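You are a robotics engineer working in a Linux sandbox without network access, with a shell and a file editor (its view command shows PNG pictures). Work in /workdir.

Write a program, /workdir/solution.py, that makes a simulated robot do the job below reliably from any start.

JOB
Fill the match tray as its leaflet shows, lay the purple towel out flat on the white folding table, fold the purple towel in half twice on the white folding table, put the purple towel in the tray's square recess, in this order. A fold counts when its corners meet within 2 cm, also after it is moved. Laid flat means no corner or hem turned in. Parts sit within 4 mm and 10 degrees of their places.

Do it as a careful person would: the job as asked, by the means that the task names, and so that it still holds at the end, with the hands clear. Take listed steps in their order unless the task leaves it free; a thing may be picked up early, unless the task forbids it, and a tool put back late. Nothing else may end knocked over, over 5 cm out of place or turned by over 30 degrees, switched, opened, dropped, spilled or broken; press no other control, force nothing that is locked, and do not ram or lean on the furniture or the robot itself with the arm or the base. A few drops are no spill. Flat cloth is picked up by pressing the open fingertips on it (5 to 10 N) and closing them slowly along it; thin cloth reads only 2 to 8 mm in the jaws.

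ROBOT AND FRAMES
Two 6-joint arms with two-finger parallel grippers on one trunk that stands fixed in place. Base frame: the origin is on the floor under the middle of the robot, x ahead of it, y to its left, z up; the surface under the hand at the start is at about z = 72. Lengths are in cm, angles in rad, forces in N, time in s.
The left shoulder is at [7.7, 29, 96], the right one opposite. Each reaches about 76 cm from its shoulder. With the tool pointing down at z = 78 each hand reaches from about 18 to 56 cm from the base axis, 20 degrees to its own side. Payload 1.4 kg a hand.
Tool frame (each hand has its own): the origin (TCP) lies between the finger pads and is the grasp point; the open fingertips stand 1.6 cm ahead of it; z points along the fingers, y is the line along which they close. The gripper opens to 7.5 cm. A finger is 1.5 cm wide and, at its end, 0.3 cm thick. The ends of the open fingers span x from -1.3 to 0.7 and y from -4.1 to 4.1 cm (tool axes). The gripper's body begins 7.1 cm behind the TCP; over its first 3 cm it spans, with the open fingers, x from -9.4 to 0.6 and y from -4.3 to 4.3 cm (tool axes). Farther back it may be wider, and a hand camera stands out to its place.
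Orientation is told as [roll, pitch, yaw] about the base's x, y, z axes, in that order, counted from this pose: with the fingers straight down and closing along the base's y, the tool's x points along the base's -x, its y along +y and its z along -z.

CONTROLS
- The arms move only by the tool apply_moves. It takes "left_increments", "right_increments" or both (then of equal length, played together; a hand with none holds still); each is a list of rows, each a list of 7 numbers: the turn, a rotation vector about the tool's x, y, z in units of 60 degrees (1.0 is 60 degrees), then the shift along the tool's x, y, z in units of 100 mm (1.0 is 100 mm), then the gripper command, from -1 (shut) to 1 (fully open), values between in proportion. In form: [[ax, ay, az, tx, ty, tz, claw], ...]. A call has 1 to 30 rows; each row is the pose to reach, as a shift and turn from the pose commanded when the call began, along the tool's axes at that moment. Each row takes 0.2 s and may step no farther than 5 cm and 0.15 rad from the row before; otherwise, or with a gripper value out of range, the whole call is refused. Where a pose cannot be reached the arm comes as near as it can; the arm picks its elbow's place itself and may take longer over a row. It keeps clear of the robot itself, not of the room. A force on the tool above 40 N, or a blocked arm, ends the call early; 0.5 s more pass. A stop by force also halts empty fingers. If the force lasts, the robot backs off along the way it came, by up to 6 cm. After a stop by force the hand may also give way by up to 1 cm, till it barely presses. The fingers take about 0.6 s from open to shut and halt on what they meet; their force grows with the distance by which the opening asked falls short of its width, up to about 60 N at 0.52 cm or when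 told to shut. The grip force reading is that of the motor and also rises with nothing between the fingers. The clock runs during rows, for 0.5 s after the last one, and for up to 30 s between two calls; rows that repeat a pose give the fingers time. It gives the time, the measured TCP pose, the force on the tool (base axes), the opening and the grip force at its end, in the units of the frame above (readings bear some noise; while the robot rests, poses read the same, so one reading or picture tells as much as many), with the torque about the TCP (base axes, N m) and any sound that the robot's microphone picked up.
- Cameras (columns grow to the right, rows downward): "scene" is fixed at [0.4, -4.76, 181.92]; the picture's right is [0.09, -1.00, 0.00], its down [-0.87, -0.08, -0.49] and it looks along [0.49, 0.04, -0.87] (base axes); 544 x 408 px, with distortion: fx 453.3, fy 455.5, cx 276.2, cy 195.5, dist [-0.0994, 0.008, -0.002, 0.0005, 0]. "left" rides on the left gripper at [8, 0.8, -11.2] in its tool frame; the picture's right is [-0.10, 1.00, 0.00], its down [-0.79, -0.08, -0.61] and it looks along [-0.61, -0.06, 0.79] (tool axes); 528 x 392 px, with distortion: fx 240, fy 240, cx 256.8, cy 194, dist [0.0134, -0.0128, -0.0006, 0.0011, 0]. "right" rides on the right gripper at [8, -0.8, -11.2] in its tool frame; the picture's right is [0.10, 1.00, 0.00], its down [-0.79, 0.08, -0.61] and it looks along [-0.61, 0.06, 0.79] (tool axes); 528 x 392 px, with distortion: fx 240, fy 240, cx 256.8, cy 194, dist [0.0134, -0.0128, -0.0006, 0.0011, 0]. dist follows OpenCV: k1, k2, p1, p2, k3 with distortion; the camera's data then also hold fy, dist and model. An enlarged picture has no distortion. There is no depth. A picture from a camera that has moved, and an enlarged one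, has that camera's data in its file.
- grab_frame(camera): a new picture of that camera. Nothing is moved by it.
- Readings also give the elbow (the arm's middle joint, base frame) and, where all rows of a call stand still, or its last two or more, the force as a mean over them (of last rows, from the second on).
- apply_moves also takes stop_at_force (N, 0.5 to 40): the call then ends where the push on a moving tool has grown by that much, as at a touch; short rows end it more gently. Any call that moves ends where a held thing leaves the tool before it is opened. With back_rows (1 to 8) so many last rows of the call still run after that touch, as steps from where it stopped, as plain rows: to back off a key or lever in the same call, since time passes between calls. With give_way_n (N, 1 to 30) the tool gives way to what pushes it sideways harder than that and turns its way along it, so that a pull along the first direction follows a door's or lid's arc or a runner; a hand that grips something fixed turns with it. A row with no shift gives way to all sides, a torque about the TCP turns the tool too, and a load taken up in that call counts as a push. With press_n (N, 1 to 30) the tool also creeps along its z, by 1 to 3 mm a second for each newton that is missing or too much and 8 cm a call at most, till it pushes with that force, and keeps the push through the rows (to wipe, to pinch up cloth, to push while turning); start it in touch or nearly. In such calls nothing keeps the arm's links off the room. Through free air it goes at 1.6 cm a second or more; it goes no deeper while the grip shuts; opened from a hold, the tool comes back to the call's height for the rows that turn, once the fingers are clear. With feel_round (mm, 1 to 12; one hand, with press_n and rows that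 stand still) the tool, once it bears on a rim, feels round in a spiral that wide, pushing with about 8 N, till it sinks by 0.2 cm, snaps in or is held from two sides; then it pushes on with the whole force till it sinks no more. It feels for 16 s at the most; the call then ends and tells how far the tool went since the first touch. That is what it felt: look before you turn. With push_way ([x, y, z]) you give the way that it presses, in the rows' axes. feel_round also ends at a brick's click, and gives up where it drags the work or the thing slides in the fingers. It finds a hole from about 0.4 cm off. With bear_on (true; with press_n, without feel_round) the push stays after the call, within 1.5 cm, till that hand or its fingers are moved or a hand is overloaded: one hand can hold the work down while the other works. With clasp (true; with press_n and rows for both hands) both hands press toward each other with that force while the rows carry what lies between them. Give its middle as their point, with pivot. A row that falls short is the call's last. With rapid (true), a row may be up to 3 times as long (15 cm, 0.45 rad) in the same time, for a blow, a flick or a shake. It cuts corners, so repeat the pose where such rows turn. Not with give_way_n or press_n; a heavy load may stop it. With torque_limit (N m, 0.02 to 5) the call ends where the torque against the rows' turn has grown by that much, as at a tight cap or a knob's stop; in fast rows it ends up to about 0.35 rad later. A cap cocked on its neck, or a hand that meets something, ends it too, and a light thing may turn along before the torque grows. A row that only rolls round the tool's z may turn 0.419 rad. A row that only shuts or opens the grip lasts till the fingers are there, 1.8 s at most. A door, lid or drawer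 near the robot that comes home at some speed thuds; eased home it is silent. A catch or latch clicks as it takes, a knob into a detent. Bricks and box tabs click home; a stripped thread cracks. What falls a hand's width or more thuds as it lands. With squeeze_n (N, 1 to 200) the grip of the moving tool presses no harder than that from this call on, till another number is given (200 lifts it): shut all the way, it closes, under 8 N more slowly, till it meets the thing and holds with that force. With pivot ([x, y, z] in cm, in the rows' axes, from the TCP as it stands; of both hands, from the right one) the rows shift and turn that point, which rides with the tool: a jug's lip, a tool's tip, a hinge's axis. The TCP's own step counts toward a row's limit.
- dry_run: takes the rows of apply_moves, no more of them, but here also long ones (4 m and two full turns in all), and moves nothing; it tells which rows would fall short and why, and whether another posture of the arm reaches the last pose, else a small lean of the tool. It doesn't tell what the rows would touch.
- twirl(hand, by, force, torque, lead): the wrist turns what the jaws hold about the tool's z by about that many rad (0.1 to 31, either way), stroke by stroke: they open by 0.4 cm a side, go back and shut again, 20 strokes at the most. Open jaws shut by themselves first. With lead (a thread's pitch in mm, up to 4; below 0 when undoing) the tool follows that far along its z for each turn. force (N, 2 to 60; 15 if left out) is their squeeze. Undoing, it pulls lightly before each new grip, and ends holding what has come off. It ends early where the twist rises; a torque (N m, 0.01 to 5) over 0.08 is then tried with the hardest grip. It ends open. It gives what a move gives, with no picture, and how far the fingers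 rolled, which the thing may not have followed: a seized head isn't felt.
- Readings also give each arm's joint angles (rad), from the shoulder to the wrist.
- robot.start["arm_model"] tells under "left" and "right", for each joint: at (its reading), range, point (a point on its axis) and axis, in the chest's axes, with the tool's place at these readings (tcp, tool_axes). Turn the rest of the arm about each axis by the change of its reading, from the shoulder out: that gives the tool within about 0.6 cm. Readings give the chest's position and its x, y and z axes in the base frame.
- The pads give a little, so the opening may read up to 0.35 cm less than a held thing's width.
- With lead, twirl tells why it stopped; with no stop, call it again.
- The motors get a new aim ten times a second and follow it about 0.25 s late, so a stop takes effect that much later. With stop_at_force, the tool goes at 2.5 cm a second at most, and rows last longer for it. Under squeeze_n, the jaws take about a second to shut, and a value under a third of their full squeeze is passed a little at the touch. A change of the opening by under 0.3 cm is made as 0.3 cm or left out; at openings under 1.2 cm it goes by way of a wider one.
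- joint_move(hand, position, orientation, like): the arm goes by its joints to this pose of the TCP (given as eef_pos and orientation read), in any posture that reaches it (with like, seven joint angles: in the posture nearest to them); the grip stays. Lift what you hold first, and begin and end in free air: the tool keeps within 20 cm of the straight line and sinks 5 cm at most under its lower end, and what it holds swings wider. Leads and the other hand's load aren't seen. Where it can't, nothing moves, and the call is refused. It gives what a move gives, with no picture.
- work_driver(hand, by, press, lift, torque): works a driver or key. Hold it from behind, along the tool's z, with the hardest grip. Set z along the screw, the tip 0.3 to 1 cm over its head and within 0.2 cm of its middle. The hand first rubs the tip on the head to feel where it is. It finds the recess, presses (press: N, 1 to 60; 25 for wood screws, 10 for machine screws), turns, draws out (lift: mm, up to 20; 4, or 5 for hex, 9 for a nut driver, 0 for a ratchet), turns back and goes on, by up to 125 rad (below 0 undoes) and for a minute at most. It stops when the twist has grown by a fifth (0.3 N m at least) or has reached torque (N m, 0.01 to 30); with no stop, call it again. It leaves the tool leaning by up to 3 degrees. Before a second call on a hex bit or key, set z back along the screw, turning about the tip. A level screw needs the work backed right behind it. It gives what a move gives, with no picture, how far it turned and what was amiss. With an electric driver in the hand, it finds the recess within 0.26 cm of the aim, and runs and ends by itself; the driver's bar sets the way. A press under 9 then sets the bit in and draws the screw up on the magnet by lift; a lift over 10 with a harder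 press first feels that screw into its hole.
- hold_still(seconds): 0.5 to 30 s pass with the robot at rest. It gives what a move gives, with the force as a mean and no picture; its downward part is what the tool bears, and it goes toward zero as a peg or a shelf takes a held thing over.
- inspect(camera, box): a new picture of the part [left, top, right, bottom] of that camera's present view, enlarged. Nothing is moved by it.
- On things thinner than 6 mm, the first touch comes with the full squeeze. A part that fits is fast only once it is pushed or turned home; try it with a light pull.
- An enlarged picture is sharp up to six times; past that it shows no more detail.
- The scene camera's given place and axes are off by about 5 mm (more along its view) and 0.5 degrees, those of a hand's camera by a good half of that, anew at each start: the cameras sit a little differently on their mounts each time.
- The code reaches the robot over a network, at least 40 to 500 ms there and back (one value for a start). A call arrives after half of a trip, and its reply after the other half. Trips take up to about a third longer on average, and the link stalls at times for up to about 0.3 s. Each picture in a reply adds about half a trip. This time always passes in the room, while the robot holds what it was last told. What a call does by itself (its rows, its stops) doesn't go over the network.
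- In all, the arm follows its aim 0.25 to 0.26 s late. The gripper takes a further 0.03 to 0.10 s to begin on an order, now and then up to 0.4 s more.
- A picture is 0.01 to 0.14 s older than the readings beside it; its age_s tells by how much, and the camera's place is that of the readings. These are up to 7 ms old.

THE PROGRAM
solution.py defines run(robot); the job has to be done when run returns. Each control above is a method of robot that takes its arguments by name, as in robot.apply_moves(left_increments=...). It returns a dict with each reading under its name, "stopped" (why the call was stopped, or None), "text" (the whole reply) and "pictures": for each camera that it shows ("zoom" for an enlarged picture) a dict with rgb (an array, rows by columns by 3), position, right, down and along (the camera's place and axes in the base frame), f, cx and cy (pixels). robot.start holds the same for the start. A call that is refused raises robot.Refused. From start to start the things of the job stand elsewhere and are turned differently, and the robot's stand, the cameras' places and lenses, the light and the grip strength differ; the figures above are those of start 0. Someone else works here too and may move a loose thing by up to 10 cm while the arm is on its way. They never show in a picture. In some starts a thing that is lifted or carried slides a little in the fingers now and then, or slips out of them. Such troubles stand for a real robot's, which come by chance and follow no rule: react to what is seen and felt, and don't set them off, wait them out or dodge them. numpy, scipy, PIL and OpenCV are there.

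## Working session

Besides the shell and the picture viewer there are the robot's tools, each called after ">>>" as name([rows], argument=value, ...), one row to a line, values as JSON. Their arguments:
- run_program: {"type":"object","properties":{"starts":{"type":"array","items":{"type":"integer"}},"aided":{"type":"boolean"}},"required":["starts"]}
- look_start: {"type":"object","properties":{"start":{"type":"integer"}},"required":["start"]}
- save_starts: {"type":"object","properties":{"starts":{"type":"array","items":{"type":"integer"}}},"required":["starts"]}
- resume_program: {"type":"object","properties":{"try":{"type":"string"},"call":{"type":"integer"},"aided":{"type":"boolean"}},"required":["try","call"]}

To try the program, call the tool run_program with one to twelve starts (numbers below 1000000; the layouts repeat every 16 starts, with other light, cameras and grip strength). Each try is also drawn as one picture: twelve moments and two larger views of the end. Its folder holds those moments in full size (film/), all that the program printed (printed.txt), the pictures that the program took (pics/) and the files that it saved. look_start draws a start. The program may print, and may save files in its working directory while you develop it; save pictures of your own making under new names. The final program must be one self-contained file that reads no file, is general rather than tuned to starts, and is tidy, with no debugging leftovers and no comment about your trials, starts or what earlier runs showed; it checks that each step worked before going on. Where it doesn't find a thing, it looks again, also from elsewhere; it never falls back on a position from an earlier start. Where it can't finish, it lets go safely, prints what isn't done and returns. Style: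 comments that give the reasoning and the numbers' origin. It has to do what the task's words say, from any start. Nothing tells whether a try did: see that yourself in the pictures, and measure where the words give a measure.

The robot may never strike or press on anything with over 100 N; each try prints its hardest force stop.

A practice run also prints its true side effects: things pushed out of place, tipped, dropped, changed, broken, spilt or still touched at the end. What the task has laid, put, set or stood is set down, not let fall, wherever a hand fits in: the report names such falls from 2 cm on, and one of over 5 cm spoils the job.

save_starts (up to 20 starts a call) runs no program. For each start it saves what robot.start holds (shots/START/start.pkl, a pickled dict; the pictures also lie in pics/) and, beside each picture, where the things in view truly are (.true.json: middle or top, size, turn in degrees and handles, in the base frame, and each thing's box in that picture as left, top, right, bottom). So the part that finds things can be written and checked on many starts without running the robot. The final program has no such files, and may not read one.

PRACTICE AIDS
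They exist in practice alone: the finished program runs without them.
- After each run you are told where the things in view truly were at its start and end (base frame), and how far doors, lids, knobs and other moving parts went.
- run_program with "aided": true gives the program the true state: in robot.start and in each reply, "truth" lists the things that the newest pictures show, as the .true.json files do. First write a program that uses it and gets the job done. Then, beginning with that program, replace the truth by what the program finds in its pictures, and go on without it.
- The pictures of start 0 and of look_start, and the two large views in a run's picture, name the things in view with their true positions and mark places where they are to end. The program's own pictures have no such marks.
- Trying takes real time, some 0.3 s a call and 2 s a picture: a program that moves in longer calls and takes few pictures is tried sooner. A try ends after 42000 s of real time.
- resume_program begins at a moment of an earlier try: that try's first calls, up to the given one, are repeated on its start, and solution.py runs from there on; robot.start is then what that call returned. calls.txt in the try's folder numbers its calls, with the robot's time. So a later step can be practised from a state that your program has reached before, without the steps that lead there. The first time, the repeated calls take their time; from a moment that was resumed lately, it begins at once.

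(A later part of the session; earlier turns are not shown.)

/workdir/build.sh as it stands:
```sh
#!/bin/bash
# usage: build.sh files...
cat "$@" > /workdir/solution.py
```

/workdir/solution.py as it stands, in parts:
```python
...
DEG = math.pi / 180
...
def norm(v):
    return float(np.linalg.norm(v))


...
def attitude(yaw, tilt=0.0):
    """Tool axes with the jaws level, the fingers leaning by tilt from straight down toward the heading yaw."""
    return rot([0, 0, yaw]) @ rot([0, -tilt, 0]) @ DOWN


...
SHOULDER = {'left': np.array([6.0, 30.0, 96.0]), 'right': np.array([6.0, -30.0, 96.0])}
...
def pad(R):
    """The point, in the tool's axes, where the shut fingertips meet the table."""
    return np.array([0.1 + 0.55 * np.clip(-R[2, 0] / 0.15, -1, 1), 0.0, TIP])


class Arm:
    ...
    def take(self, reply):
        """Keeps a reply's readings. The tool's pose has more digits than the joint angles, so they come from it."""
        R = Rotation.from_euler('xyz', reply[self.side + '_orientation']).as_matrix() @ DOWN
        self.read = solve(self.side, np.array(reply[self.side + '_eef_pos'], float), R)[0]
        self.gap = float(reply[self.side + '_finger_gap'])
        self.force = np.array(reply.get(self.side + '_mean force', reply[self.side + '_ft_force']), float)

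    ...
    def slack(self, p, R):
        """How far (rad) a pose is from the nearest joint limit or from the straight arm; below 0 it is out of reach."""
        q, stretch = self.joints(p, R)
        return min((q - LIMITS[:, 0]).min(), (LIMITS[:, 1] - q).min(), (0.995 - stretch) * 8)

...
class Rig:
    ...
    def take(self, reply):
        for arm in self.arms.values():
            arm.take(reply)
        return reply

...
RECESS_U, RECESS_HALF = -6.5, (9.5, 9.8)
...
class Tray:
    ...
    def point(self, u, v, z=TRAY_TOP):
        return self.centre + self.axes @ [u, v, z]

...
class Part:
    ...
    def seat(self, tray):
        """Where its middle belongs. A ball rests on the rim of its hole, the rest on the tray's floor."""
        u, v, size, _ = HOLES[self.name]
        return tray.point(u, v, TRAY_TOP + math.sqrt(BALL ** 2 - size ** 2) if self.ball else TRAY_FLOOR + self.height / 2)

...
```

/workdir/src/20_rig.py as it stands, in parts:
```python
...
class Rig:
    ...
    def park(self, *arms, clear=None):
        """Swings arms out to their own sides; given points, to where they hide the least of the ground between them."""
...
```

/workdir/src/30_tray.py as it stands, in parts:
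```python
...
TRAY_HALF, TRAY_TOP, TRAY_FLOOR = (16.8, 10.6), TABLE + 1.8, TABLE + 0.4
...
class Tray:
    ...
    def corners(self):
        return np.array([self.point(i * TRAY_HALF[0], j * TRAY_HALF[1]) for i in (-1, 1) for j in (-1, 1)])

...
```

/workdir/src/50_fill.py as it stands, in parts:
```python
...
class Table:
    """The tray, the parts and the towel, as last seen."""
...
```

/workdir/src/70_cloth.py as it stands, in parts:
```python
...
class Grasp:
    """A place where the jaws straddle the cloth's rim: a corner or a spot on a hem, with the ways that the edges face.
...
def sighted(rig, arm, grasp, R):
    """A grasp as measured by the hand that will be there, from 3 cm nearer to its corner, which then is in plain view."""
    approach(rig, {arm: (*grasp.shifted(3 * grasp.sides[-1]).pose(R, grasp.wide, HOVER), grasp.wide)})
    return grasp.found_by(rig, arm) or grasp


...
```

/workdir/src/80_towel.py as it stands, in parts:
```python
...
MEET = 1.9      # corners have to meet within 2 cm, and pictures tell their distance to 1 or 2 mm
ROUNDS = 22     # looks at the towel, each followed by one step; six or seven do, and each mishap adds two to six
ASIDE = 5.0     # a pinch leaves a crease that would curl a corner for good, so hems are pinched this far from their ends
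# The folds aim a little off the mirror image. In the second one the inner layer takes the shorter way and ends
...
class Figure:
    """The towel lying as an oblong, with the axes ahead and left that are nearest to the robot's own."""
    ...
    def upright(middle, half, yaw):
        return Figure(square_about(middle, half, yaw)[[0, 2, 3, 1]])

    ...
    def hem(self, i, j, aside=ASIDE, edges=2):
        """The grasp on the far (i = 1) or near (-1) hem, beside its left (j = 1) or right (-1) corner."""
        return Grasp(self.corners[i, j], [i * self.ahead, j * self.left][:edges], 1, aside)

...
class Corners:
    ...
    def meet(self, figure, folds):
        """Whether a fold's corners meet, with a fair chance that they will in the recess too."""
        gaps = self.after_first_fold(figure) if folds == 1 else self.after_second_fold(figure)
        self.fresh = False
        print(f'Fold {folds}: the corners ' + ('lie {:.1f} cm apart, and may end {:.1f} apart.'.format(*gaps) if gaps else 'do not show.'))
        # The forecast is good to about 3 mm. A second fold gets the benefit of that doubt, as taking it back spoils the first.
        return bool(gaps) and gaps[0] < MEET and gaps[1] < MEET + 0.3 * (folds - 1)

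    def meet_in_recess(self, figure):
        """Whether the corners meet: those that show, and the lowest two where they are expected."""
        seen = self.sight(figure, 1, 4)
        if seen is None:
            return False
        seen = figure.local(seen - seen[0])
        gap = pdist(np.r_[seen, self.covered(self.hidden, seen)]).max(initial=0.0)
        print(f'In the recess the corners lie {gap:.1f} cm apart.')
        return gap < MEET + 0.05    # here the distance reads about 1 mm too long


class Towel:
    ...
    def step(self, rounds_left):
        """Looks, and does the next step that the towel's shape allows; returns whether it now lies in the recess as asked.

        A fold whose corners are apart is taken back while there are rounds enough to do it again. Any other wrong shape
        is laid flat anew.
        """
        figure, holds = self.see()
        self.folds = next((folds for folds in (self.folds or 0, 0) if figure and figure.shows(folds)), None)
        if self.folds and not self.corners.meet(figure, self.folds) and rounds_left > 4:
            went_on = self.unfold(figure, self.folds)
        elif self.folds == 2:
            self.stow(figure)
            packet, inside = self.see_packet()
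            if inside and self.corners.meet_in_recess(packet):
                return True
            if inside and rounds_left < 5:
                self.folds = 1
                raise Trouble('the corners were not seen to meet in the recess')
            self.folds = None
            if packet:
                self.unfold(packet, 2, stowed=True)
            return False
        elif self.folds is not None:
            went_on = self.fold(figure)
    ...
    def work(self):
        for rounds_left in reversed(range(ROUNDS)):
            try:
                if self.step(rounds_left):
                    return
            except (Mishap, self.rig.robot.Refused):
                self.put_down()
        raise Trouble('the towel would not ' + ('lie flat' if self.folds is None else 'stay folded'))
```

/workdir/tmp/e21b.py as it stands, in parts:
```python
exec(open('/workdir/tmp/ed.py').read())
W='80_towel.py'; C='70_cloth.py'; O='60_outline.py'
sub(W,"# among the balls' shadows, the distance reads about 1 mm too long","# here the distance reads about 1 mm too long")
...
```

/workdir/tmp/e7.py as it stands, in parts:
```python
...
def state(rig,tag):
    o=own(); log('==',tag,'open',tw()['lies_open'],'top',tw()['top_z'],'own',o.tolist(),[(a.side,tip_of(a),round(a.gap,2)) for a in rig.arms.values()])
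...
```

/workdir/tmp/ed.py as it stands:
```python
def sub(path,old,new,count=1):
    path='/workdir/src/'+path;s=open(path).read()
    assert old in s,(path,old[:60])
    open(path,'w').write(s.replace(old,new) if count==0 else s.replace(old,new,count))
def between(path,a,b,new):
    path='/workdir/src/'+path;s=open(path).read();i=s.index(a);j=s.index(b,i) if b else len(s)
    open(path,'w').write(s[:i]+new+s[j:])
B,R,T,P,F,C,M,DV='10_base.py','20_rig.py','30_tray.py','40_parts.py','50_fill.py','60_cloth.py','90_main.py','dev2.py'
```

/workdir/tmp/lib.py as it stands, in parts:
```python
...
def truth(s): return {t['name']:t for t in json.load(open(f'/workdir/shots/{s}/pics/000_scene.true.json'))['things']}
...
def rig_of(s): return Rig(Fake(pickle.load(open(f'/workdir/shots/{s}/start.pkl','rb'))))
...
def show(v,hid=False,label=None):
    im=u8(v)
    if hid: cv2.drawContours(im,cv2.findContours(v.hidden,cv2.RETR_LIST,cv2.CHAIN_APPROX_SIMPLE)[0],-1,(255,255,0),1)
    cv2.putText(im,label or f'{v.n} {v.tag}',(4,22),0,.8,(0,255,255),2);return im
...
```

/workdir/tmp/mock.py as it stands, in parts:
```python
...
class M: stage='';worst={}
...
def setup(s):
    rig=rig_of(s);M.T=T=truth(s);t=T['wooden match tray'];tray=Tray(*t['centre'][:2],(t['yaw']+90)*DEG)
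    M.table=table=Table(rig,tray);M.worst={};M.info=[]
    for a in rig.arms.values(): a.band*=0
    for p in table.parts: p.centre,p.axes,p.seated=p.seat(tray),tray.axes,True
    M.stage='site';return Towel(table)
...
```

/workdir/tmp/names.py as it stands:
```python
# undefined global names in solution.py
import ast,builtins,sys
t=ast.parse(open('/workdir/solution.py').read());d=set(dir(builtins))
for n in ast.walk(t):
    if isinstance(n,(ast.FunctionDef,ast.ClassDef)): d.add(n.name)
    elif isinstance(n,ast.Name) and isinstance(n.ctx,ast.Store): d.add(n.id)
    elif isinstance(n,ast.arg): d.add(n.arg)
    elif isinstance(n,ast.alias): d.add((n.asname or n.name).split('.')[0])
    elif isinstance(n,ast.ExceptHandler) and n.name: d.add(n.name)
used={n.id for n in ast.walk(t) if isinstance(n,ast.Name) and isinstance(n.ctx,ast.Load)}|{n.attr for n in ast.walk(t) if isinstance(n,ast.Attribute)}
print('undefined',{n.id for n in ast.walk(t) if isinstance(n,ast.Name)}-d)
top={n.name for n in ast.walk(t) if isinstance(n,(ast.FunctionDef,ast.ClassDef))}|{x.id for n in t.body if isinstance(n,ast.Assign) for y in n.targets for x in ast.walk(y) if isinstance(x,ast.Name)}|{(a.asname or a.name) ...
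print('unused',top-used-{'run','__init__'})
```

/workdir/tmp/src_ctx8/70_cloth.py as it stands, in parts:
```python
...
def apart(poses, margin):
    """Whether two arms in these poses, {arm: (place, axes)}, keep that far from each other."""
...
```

```bash
cd /workdir; for d in runs/047_*; do echo $d $(tail -1 $d/calls.txt | cut -c1-60) $(ls $d/pics | grep -c png) $(stat -c %y $d/printed.txt | cut -c12-19); done; ls -ld --time-style=full-iso runs/046_start148 runs/047_start176 src_bak_ctx20; cat src/dev2.py | head -90
```

```text
runs/047_start176 730 1220.9 s grab_frame 211 13:14:58
runs/047_start177 615 1237.2 s grab_frame 143 13:14:49
runs/047_start179 674 1200.3 s grab_frame 179 13:09:01
runs/047_start180 367 618.6 s grab_frame 106 12:21:56
runs/047_start181 377 675.7 s grab_frame 106 12:23:39
runs/047_start183 627 1155.2 s grab_frame 182 13:04:43
runs/047_start185 476 933.6 s grab_frame 128 12:45:24
runs/047_start187 637 1292.9 s grab_frame 159 13:05:43
runs/047_start188 447 770.0 s grab_frame 121 12:29:54
runs/047_start189 695 1142.5 s grab_frame 207 13:13:20
runs/047_start190 589 1081.7 s grab_frame 171 12:48:56
runs/047_start191 492 883.7 s grab_frame 137 12:37:33
drwxr-xr-x 5 agent agent 4096 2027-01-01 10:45:05.720731768 +0000 runs/046_start148
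drwxr-xr-x 5 agent agent 4096 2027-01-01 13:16:09.429165070 +0000 runs/047_start176
drwxr-xr-x 2 agent agent 4096 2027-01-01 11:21:58.294169093 +0000 src_bak_ctx20


# ---- development hooks (logging only)
import pickle as _pk, time as _tm, os as _os, sys as _sys, traceback as _tb
np.set_printoptions(precision=2, suppress=True, linewidth=190)
class Capped(Exception): pass
class D:
    first=None; hard=1400; real=6500; t0=_tm.time(); n=0; truth={}; rig=None; time=0; tag=''; f=None
START=int(_os.getcwd().rsplit('start',1)[-1]) if 'start' in _os.getcwd() else -1
def log(*a):
    if D.f is None: D.f=open('dev.txt','a',buffering=1)
    print('[%6.1f %4d p%d]'%(D.time,_tm.time()-D.t0,D.n),*[round(float(x),3) if isinstance(x,(float,np.floating)) else x for x in a],file=D.f)
class _Spy:
    def __init__(s,robot):
        s._r=robot; s.start=robot.start; s.Refused=robot.Refused; s._note(robot.start)
    def _note(s,r):
        D.time=r.get('time',D.time)
        for t in r.get('truth') or []: D.truth[t['name']]=t
        if r.get('stopped'): log('STOPPED',r['stopped'])
        D.last=r
        if D.first is None: D.first=D.time;D.t0=_tm.time()
        if D.time-D.first>D.hard or _tm.time()-D.t0>D.real: D.hard=D.real=1e9;raise Capped
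        return r
    def __getattr__(s,k):
        f=getattr(s._r,k)
        return lambda **kw: s._note(f(**kw))
_init=Rig.__init__
def _i(self,robot):
    _init(self,_Spy(robot)); D.rig=self
Rig.__init__=_i
_look=Rig.look
def _l(self,arm=None,*a,**k):
    v=_look(self,arm,*a,**k)
    _os.makedirs('v',exist_ok=True)
    white=arm.white if arm else self.white
    d={k:x for k,x in v.__dict__.items() if k not in('rgb','hsv','smooth','hidden')}
    d.update(png=cv2.imencode('.png',np.round(v.rgb*white).astype('u1'))[1],hid=cv2.imencode('.png',v.hidden)[1],white=white,cam=arm.side if arm else 'scene',
             tag=D.tag or _sys._getframe(1).f_code.co_name,truth=dict(D.truth),time=D.time,
             arms={s:dict(read=x.read,offset=x.offset,shift=x.shift,eye=x.eye,eye_axes=x.eye_axes,gap=x.gap,opening=x.opening,force=x.force) for s,x in self.arms.items()})
    _pk.dump(d,open('v/%03d.pkl'%D.n,'wb')); v.number=D.n; D.n+=1
    return v
Rig.look=_l
NAMES={'white ball':'white match ball','red ball':'red match ball','yellow ball':'yellow match ball','blue chalk':'blue match chalk','green chalk':'green match chalk','timer':'sand shot timer','pick':'capped tip pick','shaper':'round tip shaper'}
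def spy(owner,name,fmt=None):
    f=owner[name] if isinstance(owner,dict) else getattr(owner,name)
    def g(*a,**k):
        try: r=f(*a,**k)
        except Exception as e:
            log(name,'RAISED',repr(e)); raise
        try: log(name,*(fmt(r,*a,**k) if fmt else [r]))
        except IndexError: pass
        except Exception as e: log(name,"fmt error",repr(e))
        return r
    if isinstance(owner,dict): owner[name]=g
    else: setattr(owner,name,g)
G=globals()
spy(Tray,'fit',lambda r,s,v,*a:['q',r[1],'dc',r[0].c-v.c,'dR',rotvec(r[0].R@v.R.T)/DEG])
spy(G,'fingertips',lambda r,rig,arm:[arm.side,r and (r[2]-r[0].project(r[1])).ravel()/r[0].scale(r[1][0])])
spy(G,'adjust',lambda r,rig,*a:['tray',r.centre,r.yaw/DEG,*[(a.offset/DEG,a.shift,a.eye) for a in rig.arms.values()]])
def _terr(part,c):
    t=D.truth.get(NAMES[part.name]); return None if t is None or c is None else np.array(c)-t['centre']
spy(G,'plan',lambda r,t,p:[p.name,'cost',r[0],r[1].side,'take yaw/tilt',heading(-r[2][:,0])/DEG,math.asin(r[2][2,0]*-1)/DEG,'seat' if r[4] is None else r[4],'put',heading(-r[3][:,0])/DEG,math.asin(r[3][2,0]*-1)/DEG])
spy(G,'close_look',lambda r,t,a,p:[r,p.centre,'vs truth',_terr(p,p.centre)])
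spy(G,'take_part',lambda r,t,a,p,R:[r and r[0],'gap',a.gap])
spy(G,'sight_seat',lambda r,t,a,p,h:['foot off',p.centre-p.height/2*p.axes[:,2]-r[0],'true',_trueoff(p)-p.height/2*(p.axes[:,2]-UP)-1.4*UP,'lean',p.axes[:2,2]/DEG])
spy(G,'seat_in_pocket',lambda r,t,a,p,h,*k:[r,'foot z',(a.pose[0]+a.pose[1]@h[0])[2]-p.height/2-TRAY_TOP,'F',a.force])
_move=Rig.move
def _m(self,paths,*a,**k):
    r=_move(self,paths,*a,**k);f=_sys._getframe(1)
    if f.f_code.co_name=='push':
        L=f.f_back.f_locals;log('      push',np.array([L['low'],L['aside'],UP])@(L['where']()-L['mouth']),'F',np.array([L['low'],L['aside'],UP])@L['arm'].force)
    return r
Rig.move=_m
spy(G,'check_seated',lambda r,t,a,p:[r,'true off',_trueoff(p),D.truth.get(NAMES[p.name],{}).get('tilt')])
spy(Table,'search',lambda r,t,w:[[(p.name,round(p.likeness,2),None if p.centre is None else round(norm(_terr(p,p.centre)[:2]),1) if _terr(p,p.centre) is not None else '?') for p in w]])
def _trueoff(p):
    T=D.truth.get('wooden match tray');t=D.truth.get(NAMES[p.name])
    return None if not(T and t) else np.array(t['centre'])-p.seat(Tray(*T['centre'][:2],(T['yaw']+90)*DEG))
_play=Rig.play
def _p(self,tracks,touching,options):
    r=_play(self,tracks,touching,options)
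    if r: log('PLAY STOP',r,[(a.side,a.pose[0],t[-1][0]) for a,t in tracks.items()])
    return r
Rig.play=_p
_pfit=Part.fit
def _pf(self,view,c,ax,*a):
    r=_pfit(self,view,c,ax,*a)
    if _sys._getframe(1).f_code.co_name not in('pale_sightings','<genexpr>'): log('   pfit',self.name,'q',r[2],'d',r[0]-c)
    return r
Part.fit=_pf
```

```bash
cd /workdir && cat > tmp/e21c.py <<'EOF'
exec(open('/workdir/tmp/ed.py').read())
W='80_towel.py'
sub(W,"        return gap < MEET + 0.05    # here the distance reads about 1 mm too long\n","        return gap < MEET\n")
sub(W,"""        print(f'Fold {folds}: the corners ' + ('lie {:.1f} cm apart, and may end {:.1f} apart.'.format(*gaps) if gaps else 'do not show.'))
        # The forecast is good to about 3 mm. A second fold gets the benefit of that doubt, as taking it back spoils the first.
        return bool(gaps) and gaps[0] < MEET and gaps[1] < MEET + 0.3 * (folds - 1)
""","""        if gaps is None:
            return False
        now, later = gaps
        print(f'After fold {folds} the corners lie {now:.1f} cm apart, and {later:.1f} cm are expected in the recess.')
        # The forecast is good to about 3 mm. A second fold gets the benefit of that, as taking it back disturbs the first.
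        return now < MEET and later < MEET + 0.3 * (folds - 1)
""")
EOF
python3 tmp/e21c.py; ./build.sh src/[1-9]0_*.py; awk 'length>125{print FILENAME": "FNR": "length}' solution.py | head -20; grep -n -i -E "trial|debug|\btry [0-9]|start [0-9]|layout|earlier run|practice|truth|open\(|print\(" solution.py; sed -n 1,230p solution.py
```

```text
solution.py: 497: 127
solution.py: 1104: 126
solution.py: 1674: 126
solution.py: 1928: 126
solution.py: 2203: 127
solution.py: 2575: 135
2310:        print(f'After fold {folds} the corners lie {now:.1f} cm apart, and {later:.1f} cm are expected in the recess.')
2321:        print(f'In the recess the corners lie {gap:.1f} cm apart.')
2798:        print('The job is done.')
2802:        print(f'Stopped, because {trouble}. Not done: {", ".join(undone)}.')
"""Fill the match tray, lay the towel flat, fold it twice and put it in the tray's recess.

Lengths are in cm and angles in rad, in the base frame. The program first calibrates both arms and all three
cameras on the empty tray. After that it finds every thing afresh before it touches it, and looks at the result
of every step.
"""
import copy
import functools
import heapq
import itertools
import math

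import cv2
import numpy as np
from scipy.ndimage import gaussian_filter, gaussian_filter1d, maximum_filter1d, median_filter, minimum_filter1d
from scipy.optimize import least_squares
from scipy.spatial.distance import cdist, pdist
from scipy.spatial.transform import Rotation

TABLE = 72.0                        # height of the table top, as the task gives it
UP = np.array([0.0, 0.0, 1.0])
DOWN = np.diag([-1.0, 1.0, -1.0])   # the tool's axes with the fingers straight down
SIDES = ('left', 'right')
DEG = math.pi / 180


class Trouble(Exception):
    """A step did not work out; the text says which."""


# ---------------------------------------------------------------------------------------------------- geometry

def norm(v):
    return float(np.linalg.norm(v))


def unit(v):
    return np.asarray(v, float) / max(norm(v), 1e-9)


def wrap(angle, period=2 * math.pi):
    return (angle + period / 2) % period - period / 2


def rot(vector):
    return cv2.Rodrigues(np.array(vector, float))[0]


def rotvec(matrix):
    return Rotation.from_matrix(matrix).as_rotvec()


def at(point, z):
    """The point moved to the height z."""
    return np.array([point[0], point[1], z], float)


def heading(v):
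    return math.atan2(v[1], v[0])


def toward(angle):
    return np.array([math.cos(angle), math.sin(angle), 0.0])


def attitude(yaw, tilt=0.0):
    """Tool axes with the jaws level, the fingers leaning by tilt from straight down toward the heading yaw."""
    return rot([0, 0, yaw]) @ rot([0, -tilt, 0]) @ DOWN


def hand_yaw(R):
    return heading(R[:, 1]) - math.pi / 2


# -------------------------------------------------------------------------------------------------- kinematics
# The lengths and ranges are those of robot.start["arm_model"], put into closed form: turret, shoulder, elbow,
# wrist pitch, wrist swing and roll. The TCP lies HAND_OFFSET beside the roll axis.

SHOULDER = {'left': np.array([6.0, 30.0, 96.0]), 'right': np.array([6.0, -30.0, 96.0])}
TURRET, UPPER, FORE, FORE_BEND, WRIST, HAND, HAND_OFFSET = 2.0, 26.4, 25.23, 0.2403, 7.4, 16.63, 4.4
LIMITS = np.array([[-2.5, 2.5], [-1.535, 2.059], [0.035, 3.054], [-1.535, 1.535], [-1.535, 1.535], [-2.059, 2.059]])


def solve(side, p, R):
    """The joint angles for a tool pose, and how far the arm is stretched (1 is straight)."""
    x, z = R[:, 0], R[:, 2]
    w = p - HAND_OFFSET * x - HAND * z - SHOULDER[side]
    turret = math.atan2(w[1], w[0])
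    c, s = math.cos(turret), math.sin(turret)
    pitch = math.atan2(z[0] * c + z[1] * s, z[2]) % (2 * math.pi)
    swing = math.asin(max(-1.0, min(1.0, z[1] * c - z[0] * s)))
    r = w[0] * c + w[1] * s - TURRET - WRIST * math.sin(pitch)
    h = w[2] - WRIST * math.cos(pitch)
    d = math.hypot(r, h)
    bend = math.acos(max(-1.0, min(1.0, (d * d - UPPER ** 2 - FORE ** 2) / (2 * UPPER * FORE))))
    shoulder = math.atan2(r, h) - math.atan2(FORE * math.sin(bend), UPPER + FORE * math.cos(bend))
    elbow = bend + FORE_BEND
    axis = np.array([c * math.cos(pitch), s * math.cos(pitch), -math.sin(pitch)])
    roll = math.atan2(-(axis @ R[:, 1]), axis @ x)
    return np.array([turret, shoulder, elbow, wrap(pitch - shoulder - elbow), swing, roll]), d / (UPPER + FORE)


def skeleton(side, q):
    """Shoulder, elbow, wrist, the root of the hand and the TCP as points, and the tool's axes."""
    out = toward(q[0])
    points = [SHOULDER[side] + TURRET * out]
    for length, angle in (UPPER, q[1]), (FORE, q[1] + q[2] - FORE_BEND), (WRIST, q[1] + q[2] + q[3]):
        points.append(points[-1] + length * (out * math.sin(angle) + UP * math.cos(angle)))
    R = rot([0, 0, q[0]]) @ rot([0, q[1] + q[2] + q[3], 0]) @ rot([-q[4], 0, 0]) @ rot([0, 0, q[5]])
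    return np.array(points + [points[-1] + HAND * R[:, 2] + HAND_OFFSET * R[:, 0]]), R


def forward(side, q):
    points, R = skeleton(side, q)
    return points[-1], R


def ease(t):
    return 0.3 * t + 0.7 * t * t * (3 - 2 * t)


def glide(start, end, step=3.0, rows=1):
    """Rows (place, axes, opening) along the straight line between two such poses, eased at both ends.

    step is the mean travel in a row of 0.2 s; the ease makes the fastest row 1.35 times as long.
    """
    turn = rotvec(start[1].T @ end[1])
    n = max(rows, math.ceil(norm(end[0] - start[0]) / step), math.ceil(norm(turn) / min(0.095, step / 15)))
    return [(start[0] + t * (end[0] - start[0]), start[1] @ rot(t * turn), start[2] + t * (end[2] - start[2]))
            for t in ease(np.arange(1, n + 1) / n)]


# ---------------------------------------------------------------------------------------------------- pictures

def table_white(rgb):
    """The colour of the white table in a picture, which is the largest bright grey thing in it."""
    pixels = rgb.reshape(-1, 3).astype(np.float32)
    low, high = pixels.min(1), pixels.max(1)
    return np.median(pixels[(low >= np.percentile(low, 80)) & (high - low < 0.3 * high)], 0)


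def sample(image, pixels, outside=0.0):
    """The image's values at pixel positions of any shape."""
    flat = np.asarray(pixels, np.float32).reshape(-1, 2)
    count = len(flat)
    grid = np.resize(flat, (count // 1000 + 1, 1000, 2))    # remap takes no more than 32767 columns
    values = cv2.remap(image, grid[..., 0], grid[..., 1], cv2.INTER_LINEAR, borderValue=(outside,) * 3)
    return values.reshape((-1,) + image.shape[2:])[:count].reshape(np.shape(pixels)[:-1] + image.shape[2:])


def ramp(values, low, high):
    return np.clip((values - low) / (high - low), 0, 1)


class View:
    """A picture, scaled so that the table is white (1, 1, 1), with the place c and the axes R of its camera."""

    def __init__(self, picture, white):
        self.rgb = picture['rgb'].astype(np.float32) / white
        self.size = np.array(self.rgb.shape[1::-1])
        self.c = np.array(picture['position'], float)
        u, _, v = np.linalg.svd(np.array([picture['right'], picture['down'], picture['along']], float).T)
        self.R = u @ v
        self.f = float(picture['f'])
        self.K = np.array([[self.f, 0, picture['cx']], [0, picture.get('fy', self.f), picture['cy']], [0, 0, 1.0]])
        self.dist = np.array(picture.get('dist', np.zeros(5)), float)
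        self.smooth = cv2.GaussianBlur(self.rgb, (0, 0), 0.7)
        self.hsv = cv2.cvtColor(self.smooth, cv2.COLOR_RGB2HSV)
        self.hidden = np.zeros(self.rgb.shape[:2], np.uint8)    # where the robot itself is in the way

    def moved(self, change):
        """The same picture, its camera turned by change[:3] and shifted by change[3:]."""
        other = copy.copy(self)
        other.R, other.c = rot(change[:3]) @ self.R, self.c + change[3:6]
        return other

    def project(self, points):
        q = (np.asarray(points, float) - self.c) @ self.R
        depth = np.maximum(q[..., 2], 0.5)
        x, y = q[..., 0] / depth, q[..., 1] / depth
        if self.dist.any():
            k1, k2, p1, p2, k3 = self.dist
            r2 = np.minimum(x * x + y * y, 2.2)     # outside the picture the lens polynomial folds back
            g = 1 + r2 * (k1 + r2 * (k2 + r2 * k3))
            x, y = x * g + 2 * p1 * x * y + p2 * (r2 + 2 * x * x), y * g + p1 * (r2 + 2 * y * y) + 2 * p2 * x * y
        return np.stack([self.K[0, 0] * x + self.K[0, 2], self.K[1, 1] * y + self.K[1, 2]], -1)

    def rays(self, pixels):
        pixels = np.asarray(pixels, float)
        flat = cv2.undistortPoints(pixels.reshape(-1, 1, 2).copy(), self.K, self.dist)[:, 0]
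        rays = np.c_[flat, np.ones(len(flat))] @ self.R.T
        return (rays / np.linalg.norm(rays, axis=1, keepdims=True)).reshape(pixels.shape[:-1] + (3,))

    def on_plane(self, pixels, z):
        rays = self.rays(pixels)
        return self.c + rays * ((z - self.c[2]) / np.minimum(rays[..., 2], -1e-3))[..., None]

    def shows(self, pixels, margin=3):
        return ((pixels >= margin) & (pixels <= self.size - 1 - margin)).all(-1)

    def scale(self, point):
        """Pixels per cm at a point."""
        return self.f / max((np.asarray(point) - self.c) @ self.R[:, 2], 1.0)

    def tint(self, hue, spread, saturation, value=0.15):
        """0 to 1 for each pixel: its hue is within spread of hue (degrees), and it is that vivid and bright."""
        h, s, v = cv2.split(self.hsv)
        return (ramp(abs(wrap(h - hue, 360)), spread + 2, spread - 2) * ramp(s, saturation - 0.06, saturation + 0.06)
                * ramp(v, value - 0.04, value + 0.04)).astype(np.float32)


class Chart:
    """A square grid on a level plane, to look at pictures from straight above. Rows go along x, columns along y."""

    def __init__(self, low, high, cell):
        self.low, self.cell = np.array(low[:2], float), cell
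        axes = [np.arange(low[i], high[i], cell) for i in (0, 1)]
        self.xy = np.stack(np.meshgrid(*axes, indexing='ij'), -1)

    def draw(self, view, image, z, outside=0.0):
        return sample(image, view.project(np.dstack([self.xy, np.full(self.xy.shape[:2], z)])), outside)

    def pixels(self, points):
        return ((np.asarray(points)[..., :2] - self.low) / self.cell)[..., ::-1]

    def places(self, pixels):
        return np.asarray(pixels, float)[..., ::-1] * self.cell + self.low


# ------------------------------------------------------------------------------------------------------ the rig
```

```bash
cd /workdir && ls -d runs/*_start{2,18,34,50,66,82,98,114,130,146,178} 2>/dev/null | while read d; do echo $d $(tail -1 $d/calls.txt | cut -c1-40) "|" $(grep -h Stopped $d/printed.txt | cut -c1-120); done; cat src/20_rig.py | grep -n -E '#|"""' | cut -c1-150
```

```text
runs/007_start2 83 120.0 s inspect |
runs/045_start146 59 110.5 s apply_moves | Stopped, because the yellow ball is not in its place. Not done: fill the tray, lay the towel flat, fold it in half, fold
3:# ------------------------------------------------------------------------------------------------------ the rig
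6:# Friction holds a joint until its command leads the reading by this much, going down and going up
7:# (measured with small steps of each joint; the values are kept up to date as the arm moves).
9:STIFFNESS = np.array([60.0, 61.0, 60.0, 19.0, 19.0, 19.0])     # N m per rad of lead, from pressing on the table
10:# Against its readings each arm's mount is pitched up, and its joints sag by as much. The readings are true at one
11:# pose, with the fingers down and this far from the shoulder. All three were measured with pictures and touches.
13:# The outline of an open finger in the tool's axes, measured on enlarged side views of the gripper:
14:# z, the least and the greatest x, and the thickness there.
26:    """The point, in the tool's axes, where the shut fingertips meet the table."""
31:    """One arm. Its poses are true ones: the readings plus the joint offsets and the shift found by calibration."""
47:        """Keeps a reply's readings. The tool's pose has more digits than the joint angles, so they come from it."""
54:        """Sets the joints' offsets, and the shift that leaves only this error where the readings are true."""
68:        """What the joints read at a true pose, and how far the arm is stretched there."""
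77:        """How far (rad) a pose is from the nearest joint limit or from the straight arm; below 0 it is out of reach."""
82:        """The axes R, with the fingers leaning outward as much more as the wrist's range and the arm's length need."""
92:        """The pose to ask for so that the tool, stopped at (p, R), pushes with this force. The joints are springs."""
98:        """Rows from the present pose through the stops, each (place, axes) or (place, axes, opening)."""
105:        """Rows to a pose with all joints turning evenly, for long ways through free air."""
116:        """The poses to command for these rows: each joint leads by its dead band in the way that it turns."""
128:        """After a free move, what a joint still lags behind its command is the edge of its dead band."""
136:        """A view (by default a blank one) with its camera where it is when the tool has this pose."""
142:        """Where the fingers and the gripper's body cover a picture of this hand, with a margin of grow cm."""
154:    """The robot: two arms and three cameras."""
169:        """Plays the rows of one or both arms, {arm: rows}. Returns why it stopped early, or None."""
175:            # The lead can make a row longer than the 5 cm and 0.15 rad allowed; such rows are halved.
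185:            # A call ends after 30 rows, or at 1.4 rad from its start, where turn vectors begin to overstate a step.
212:                # The robot has changed the commanded pose by itself; it lies near the reading.
217:        """Makes the commanded pose known exactly, by commanding the present one outright. For free air only."""
228:        """Trims the last millimetres that friction has left."""
236:        """A new picture of a hand's camera, or of the scene camera; enlarged around some points if they are given."""
243:            # Enlarging adds detail up to six times; the box gets the picture's own shape and stays inside it.
254:            # An arm may still be settling when its move has ended, so the picture's own reading counts.
263:        """Where the arms cover a scene picture, drawn as rows of balls that hold links, motors and hand cameras."""
280:        """Swings arms out to their own sides; given points, to where they hide the least of the ground between them."""
297:        """Rows that rise to a height above everything on the table, swing across and come straight down to a pose."""
301:                stops.append(np.array([32, *stops[0][1:]]))     # the hand turns only where it can't meet the shelf
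315:        """Takes one arm to a pose by way of free air, after parking the other one."""
321:        """Moves only the fingers, {arm: opening}."""
326:    """The step for each cm of rise: straight up, but out from under the shelf if the fingers lean toward the robot."""
```

```bash
cd /workdir && sed -n 2575p solution.py; cat > tmp/l2.py <<'EOF'
exec(open('/workdir/tmp/lib.py').read())
rig=rig_of(2);T=truth(2);t=T['wooden match tray'];tray=Tray(*t['centre'][:2],(t['yaw']+90)*DEG);table=Table(rig,tray)
print(tray.centre,tray.yaw/DEG)
for p in table.parts:
    s=p.seat(tray);best=[]
    for tilt in (0,15,30,45,60,75):
        best.append(max(rig.arms['right'].slack(s-attitude(y*DEG,tilt*DEG)@pad(attitude(y*DEG,tilt*DEG))*0,attitude(y*DEG,tilt*DEG)) for y in range(-90,91,10)))
    print(p.name,s,'dist',round(norm((s-SHOULDER['right'])[:2]),1),np.round(best,2))
print('recess',tray.point(RECESS_U,0))
EOF
python3 tmp/l2.py; sed -n 1,140p src/50_fill.py | grep -n -A22 "^def attitudes" 
```

```text
            targets, starts = ({arm: sighted(rig, arm, grasps[arm], axes[arm])} for grasps, axes in ((targets, last), (starts, first)))
--
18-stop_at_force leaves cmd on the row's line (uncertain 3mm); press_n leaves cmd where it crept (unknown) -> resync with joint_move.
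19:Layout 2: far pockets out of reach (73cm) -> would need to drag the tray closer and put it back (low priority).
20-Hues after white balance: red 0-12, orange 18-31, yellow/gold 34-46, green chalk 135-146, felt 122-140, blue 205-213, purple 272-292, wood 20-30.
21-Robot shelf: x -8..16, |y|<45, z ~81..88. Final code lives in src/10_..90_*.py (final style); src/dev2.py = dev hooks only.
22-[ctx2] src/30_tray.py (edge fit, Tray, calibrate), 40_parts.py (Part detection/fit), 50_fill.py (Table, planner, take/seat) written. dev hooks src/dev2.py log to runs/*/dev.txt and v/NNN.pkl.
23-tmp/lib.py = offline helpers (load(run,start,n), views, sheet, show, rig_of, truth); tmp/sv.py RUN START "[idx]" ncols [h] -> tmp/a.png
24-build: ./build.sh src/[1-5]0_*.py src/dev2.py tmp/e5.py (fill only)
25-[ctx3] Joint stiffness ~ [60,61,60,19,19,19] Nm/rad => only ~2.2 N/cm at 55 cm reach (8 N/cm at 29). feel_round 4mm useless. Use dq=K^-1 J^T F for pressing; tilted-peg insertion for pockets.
[59.7  3.2  0. ] 45.0
white ball [59.56 12.96 75.95] dist 68.7 [-1.97 -2.08 -1.11 -0.22  0.49  0.75]
red ball [64.51  8.01 75.95] dist 69.8 [-2.2  -2.26 -1.28 -0.39  0.31  0.71]
yellow ball [69.46  3.06 75.95] dist 71.6 [-2.54 -2.53 -1.56 -0.67  0.04  0.45]
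blue chalk [63.45 18.97 73.75] dist 75.5 [-3.   -3.12 -2.15 -1.28 -0.6  -0.21]
green chalk [66.56 15.86 73.75] dist 76.0 [-3.1  -3.2  -2.23 -1.36 -0.68 -0.29]
timer [69.6  12.82 74.9 ] dist 76.7 [-3.25 -3.32 -2.34 -1.46 -0.77 -0.36]
pick [72.36 10.06 74.5 ] dist 77.5 [-3.41 -3.44 -2.47 -1.59 -0.9  -0.5 ]
shaper [75.33  7.09 73.9 ] dist 78.6 [-3.61 -3.61 -2.64 -1.77 -1.08 -0.69]
recess [55.1 -1.4 73.8]
```

View /workdir/shots/2/pics/000_scene.png

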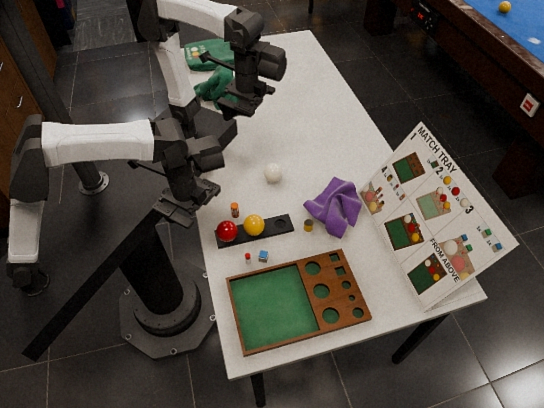

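```bash
cd /workdir && cat > tmp/e21d.py <<'EOF'
exec(open('/workdir/tmp/ed.py').read())
W='80_towel.py'
sub(W,"""            targets, starts = ({arm: sighted(rig, arm, grasps[arm], axes[arm])} for grasps, axes in ((targets, last), (starts, first)))
""","""            targets[arm] = sighted(rig, arm, targets[arm], last[arm])
            starts[arm] = sighted(rig, arm, starts[arm], first[arm])
""")
sub(W,"ROUNDS = 22 ","ROUNDS = 48 ")
EOF
python3 tmp/e21d.py; ./build.sh src/[1-9]0_*.py; python3 tmp/names.py
cat > tmp/t_step.py <<'EOF'
exec(open('/workdir/tmp/mock.py').read().split("if __name__")[0])
tw=setup(int(sys.argv[1]));S=tw.site;tray=tw.table.tray;M.stage='x'
c=S.corners;mid={j:(c[1,j]+c[-1,j])/2 for j in(1,-1)};H=Figure(np.array([c[-1,-1],mid[-1],mid[1],c[-1,1]]))
Q=Figure(np.array([c[-1,1],mid[1],S.middle,(c[-1,-1]+c[-1,1])/2]));Pk=Figure.upright(tray.point(RECESS_U,0,TRAY_FLOOR),6.5,tray.yaw)
far=S.shifted if 0 else None
one=[(1,0,[Grasp(S.middle+[9,5,0],[np.array([1.,0,0]),np.array([0,1.,0])],1,4.0)])];two=[(1,0,[S.hem(1,1),S.hem(1,-1)])]
# (figure, holds, corner offsets)
script=[(None,one,0),(None,one,0),(None,two,0),(S,two,0),(H,two,3.0),(S,two,0),(H,two,None),(S,two,0),(H,two,.3),(Q,two,3.0),(H,two,.3),(Q,two,'bad'),(H,two,.3),(Q,two,.3)]
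it=iter(script);state={}
def see():
    tw.rig.park(*tw.hands);f,h,state['o']=next(it);tw.middle=S.middle;print('-- folds',tw.folds,'lead %.2f'%tw.corners.lead,'as_found',tw.as_found,M.info[-2:]);return f,h
def sight(f,j,n):
    o=state['o']
    if o=='bad': o=3.0 if f is Pk else .3
    if o is None: return None
    k=f.corners[-1,j];return np.array([k,k+o*f.ahead*(1 if n==2 else -1)+(0 if n==2 else .8)*f.left]) if j==1 else np.array([k,k+o*f.ahead-1.0*f.left])
tw.see=see;tw.corners.sight=sight;tw.see_packet=lambda:(Pk,True)
tw.work();print('finished',tw.folds,M.worst)
EOF
(timeout 500 python3 tmp/t_step.py 1 > tmp/o1 2>&1 &) ; timeout 500 python3 tmp/mock.py "[0,1,3,5,7,9]" | cut -c1-200; sleep 5; cut -c1-170 tmp/o1
```

```text
undefined set()
unused set()
0 tray [ 39.5 -29.9] 0 site [41. 15.] -8 [True, [[22, 0, None], [14, 0, 0], [16, 0, None]], True] 4s ['STOW tilt 0 u -2.9'] [0.27 2.72 9.  ]
1 tray [ 39.5 -34.9] 0 site [40.  9.] 0 [True, [[11, 0, None], [10, 0, 0], [20, 0, None]], True] 5s ['STOW tilt 0 u -2.9'] [0.26 3.05 9.  ]
3 tray [ 34.5 -19.9] 0 site [41. 25.] -8 [True, [[16, 0, None], [6, 0, 8], [12, 0, 0]], True] 4s ['STOW tilt -4 u -1.0'] [0.3  0.76 9.  ]
5 tray [ 34.5 -34.9] 0 site [40. 10.] 0 [True, [[56, 0, None], [48, 0, 0], [38, 0, None]], True] 5s ['STOW tilt -4 u -1.0'] [0.31 0.76 9.  ]
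7 tray [ 34.5 -34.9] 0 site [40. 10.] 0 [True, [[18, 0, None], [14, 0, 0], [18, 0, None]], True] 5s ['STOW tilt -4 u -1.0'] [0.32 0.76 9.  ]
9 tray [ 39.5 -29.9] 0 site [43. 17.] -16 [True, [[57, 0, None], [50, 0, 0], [38, 0, None]], True] 4s ['STOW tilt 0 u -3.0'] [0.27 3.05 9.  ]
-- folds None lead -0.15 as_found True []
-- folds None lead -0.15 as_found False ['x [(90,31)]', '>[(90,31)]']
-- folds None lead -0.15 as_found False ['x [(-90,10)]', '>[(-90,10)]']
-- folds None lead -0.15 as_found False ['x [(-90,18),(90,31)]', '>[(-90,18),(90,31)]']
-- folds 1 lead -0.15 as_found False ['x [(-90,18),(90,31)]', '>[(-90,18),(90,31)]']
After fold 1 the corners lie 3.2 cm apart, and 3.0 cm are expected in the recess.
-- folds 0 lead 0.45 as_found False ['x [(-90,18),(90,31)]', '>[(-90,18),(90,31)]']
-- folds 1 lead 0.45 as_found False ['x [(-90,18),(90,31)]', '>[(-90,18),(90,31)]']
-- folds 0 lead 0.45 as_found False ['x [(-90,18),(90,31)]', '>[(-90,18),(90,31)]']
-- folds 1 lead 0.45 as_found False ['x [(-90,18),(90,31)]', '>[(-90,18),(90,31)]']
After fold 1 the corners lie 1.0 cm apart, and 1.3 cm are expected in the recess.
-- folds 2 lead 0.53 as_found False ['x [(0,10)]', '>[(0,10)]']
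After fold 2 the corners lie 3.4 cm apart, and 3.5 cm are expected in the recess.
-- folds 1 lead 0.53 as_found False ['x [(0,10)]', '>[(0,10)]']
After fold 1 the corners lie 1.0 cm apart, and 1.3 cm are expected in the recess.
-- folds 2 lead 0.53 as_found False ['x [(0,10)]', '>[(0,10)]']
After fold 2 the corners lie 1.0 cm apart, and 1.7 cm are expected in the recess.
In the recess the corners lie 3.8 cm apart.
-- folds 1 lead 0.53 as_found False ['x [(30,18)]', '>[(40,25)]']
After fold 1 the corners lie 1.0 cm apart, and 1.3 cm are expected in the recess.
-- folds 2 lead 0.53 as_found False ['x [(0,10)]', '>[(0,10)]']
After fold 2 the corners lie 1.0 cm apart, and 1.7 cm are expected in the recess.
In the recess the corners lie 1.6 cm apart.
finished 2 {'site': [np.float64(0.19264216380976484), 9, 9], 'x': [np.float64(0.15326246791700604), np.float64(2.146981458361104), np.float64(3.0275723677123674)]}
```

>>> run_program(starts=[162], aided=false)

```text
start 162: the program ran to its end; ended at 104 s after 62 calls; force stops 0; side effects: none; picture: runs/048_start162/film.png
truly, at the start (base frame, cm): red match ball middle [33.2, 10.6, 75.8], turned -45.0 degrees; yellow match ball middle [38.9, 16.3, 75.8], turned -45.0 degrees; white match ball middle [33.3, 37.3, 75.1], turned -119.0 degrees; blue match chalk middle [45.8, 9.8, 73.3], turned -73.0 degrees; green match chalk middle [19.3, 22.5, 73.3], turned 170.0 degrees; sand shot timer middle [30.6, 18.7, 74.5], turned -133.0 degrees; capped tip pick middle [42.7, 6.7, 74.1], turned -29.0 degrees; round tip shaper middle [52.3, 25.2, 73.5], turned 132.0 degrees; purple towel middle [56.6, 34.8, 73.8], its own corners [[52.4, 30.0, 72.3], [61.5, 28.7, 72.4], [64.3, 32.0, 72.5], [50.9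, 47.8, 72.4]], 40% lying open; white folding table top [27.6, 55.9, 72.0], turned -45.0 degrees; tray's square recess top [55.1, -1.4, 72.4], turned -45.0 degrees; black ball rest middle [38.9, 16.3, 72.6], turned -45.0 degrees; wooden match tray middle [59.7, 3.2, 72.9], turned -45.0 degrees
truly, at the end (base frame, cm): red match ball middle [64.5, 8.0, 75.9], turned -78.0 degrees; yellow match ball middle [38.9, 16.2, 75.8], turned -45.0 degrees; white match ball middle [59.5, 13.0, 75.9], turned -148.0 degrees; blue match chalk middle [45.8, 9.8, 73.3], turned -73.0 degrees; green match chalk middle [19.3, 22.5, 73.3], turned 170.0 degrees; sand shot timer middle [30.6, 18.7, 74.5], turned -133.0 degrees; capped tip pick middle [42.7, 6.7, 74.1], turned -29.0 degrees; round tip shaper middle [52.3, 25.2, 73.5], turned 132.0 degrees; purple towel middle [56.6, 34.8, 73.8], its own corners [[52.4, 30.0, 72.3], [61.5, 28.7, 72.4], [64.3, 32.0, 72.5], [50.9, 47.8, 72.4]], 40% lying open; white folding table top [27.6, 55.9, 72.0], turned -45.0 degrees; tray's square recess top [55.1, -1.4, 72.4], turned -45.0 degrees; green t-shirt middle [-7.1, 66.4, 75.5], its own corners (two of the hem, then the upper outer ends) [[-13.2, 61.0, 72.2], [-9.1, 67.7, 72.1], [1.0, 60.6, 72.1], [-16.6, 67.3, 72.3]], the middle of its top edge [3.1, 69.2, 72.2], 17% lying open
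Stopped, because the yellow ball is not in its place. Not done: fill the tray, lay the towel flat, fold it in half, fold it in half again, put it in the recess.
```

```bash
cd /workdir; ls -l --time-style=full-iso runs/048_start162/ solution.py | cut -c30-; grep -n "^ROUNDS" solution.py; cp solution.py final_48.py
```

```text
21 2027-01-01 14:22:37.405355720 +0000 solution.py



277 1970-01-01 00:00:00.000000000 +0000 calls.txt
096 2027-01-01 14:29:58.793376821 +0000 film
379 1970-01-01 00:00:00.000000000 +0000 film.png
096 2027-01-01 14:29:20.606321838 +0000 pics
161 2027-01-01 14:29:20.685374999 +0000 printed.txt
721 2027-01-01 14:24:55.627903370 +0000 solution.py
2210:ROUNDS = 48     # looks at the towel, each followed by one step; six or seven do, and each mishap adds two to six
```

```bash
cd /workdir && sed -n 153,216p src/20_rig.py; grep -n "\.time\b" solution.py
```

```text
class Rig:
    """The robot: two arms and three cameras."""

    def __init__(self, robot):
        self.robot = robot
        self.arms = {side: Arm(side, robot.start) for side in SIDES}
        picture = robot.start['pictures']['scene']
        self.white = table_white(picture['rgb'])
        self.scene = View(picture, self.white)

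    def take(self, reply):
        for arm in self.arms.values():
            arm.take(reply)
        return reply

    def move(self, paths, touching=False, **options):
        """Plays the rows of one or both arms, {arm: rows}. Returns why it stopped early, or None."""
        count = max(len(rows) for rows in paths.values())
        tracks = {arm: [(*arm.command, arm.opening)] + arm.commands(rows + rows[-1:] * (count - len(rows)))
                  for arm, rows in paths.items()}
        i = 1
        while i < len(next(iter(tracks.values()))):
            # The lead can make a row longer than the 5 cm and 0.15 rad allowed; such rows are halved.
            if any(norm(t[i][0] - t[i - 1][0]) > 4.9 or norm(rotvec(t[i][1].T @ t[i - 1][1])) > 0.135
                   for t in tracks.values()):
                for track in tracks.values():
                    track.insert(i, halfway(track[i - 1], track[i]))
            else:
                i += 1
        before = {arm: arm.read for arm in paths}
        done = 1
        while done < i:
            # A call ends after 30 rows, or at 1.4 rad from its start, where turn vectors begin to overstate a step.
            end = done + 1
            while end < min(i, done + 30) and all(norm(rotvec(t[done - 1][1].T @ t[end][1])) < 1.4
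                                                  for t in tracks.values()):
                end += 1
            stopped = self.play({arm: track[done:end] for arm, track in tracks.items()}, touching, options)
            if stopped:
                return stopped
            done = end
        if not touching:
            for arm in paths:
                arm.learn(before[arm])
        return None

    def play(self, tracks, touching, options):
        for arm, track in tracks.items():
            p0, R0 = arm.command
            options = {**options, arm.side + '_increments': [
                [*map(float, rotvec(R0.T @ R) / (60 * DEG)), *map(float, (p - p0) @ R0 / 10),
                 float(np.clip(2 * opening / OPEN - 1, -1, 1))] for p, R, opening in track]}
        stopped = self.take(self.robot.apply_moves(**options))['stopped']
        for arm, track in tracks.items():
            arm.command, arm.opening = track[-1][:2], track[-1][2]
            if not touching and abs(solve(arm.side, *arm.command)[0] - arm.read).max() > 0.08:
                stopped = stopped or 'fell short'
        for arm in tracks:
            if stopped:
                # The robot has changed the commanded pose by itself; it lies near the reading.
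                arm.command, arm.command_known = forward(arm.side, arm.read + arm.band.mean(0)), False
        return stopped

    def renew(self, arm):
```

```bash
cd /workdir && cat > tmp/e21e.py <<'EOF'
exec(open('/workdir/tmp/ed.py').read())
W='80_towel.py'
sub(R,"        self.robot = robot\n","        self.robot, self.time = robot, float(robot.start['time'])\n")
sub(R,"    def take(self, reply):\n        for arm in self.arms.values():","    def take(self, reply):\n        self.time = float(reply.get('time', self.time))\n        for arm in self.arms.values():")
between(W,"ROUNDS = 48 ","ASIDE = 5.0","""ROUND = 58      # s for a look at the towel and the step that follows; six or seven do, and each mishap adds two to six
PATIENCE = 900  # s on the robot's clock, after which no further round is begun
""")
sub(W,"""        for rounds_left in reversed(range(ROUNDS)):
            try:
""","""        while (rounds_left := (PATIENCE - self.rig.time) / ROUND) > 0:
            try:
""")
sub(W,"and rounds_left > 4:","and rounds_left > 3.5:")
sub(W,"if inside and rounds_left < 5:","if inside and rounds_left < 4.5:")
EOF
python3 tmp/e21e.py && ./build.sh src/[1-9]0_*.py && python3 tmp/names.py && timeout 100 python3 tmp/t_step.py 1 | tail -2 | cut -c1-100
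sed 's/^PATIENCE = 900  #/PATIENCE = 3300 #/' solution.py | sed 's/^PATIENCE = 3300 # s on/PATIENCE = 3300     # s on/' > final_long.py; diff solution.py final_long.py; cp solution.py batch_short.py
```

```text
undefined set()
unused set()
In the recess the corners lie 1.6 cm apart.
finished 2 {'site': [np.float64(0.19264216380976484), 9, 9], 'x': [np.float64(0.15326246791700604), 
2212c2212
< PATIENCE = 900  # s on the robot's clock, after which no further round is begun
---
> PATIENCE = 3300     # s on the robot's clock, after which no further round is begun
```

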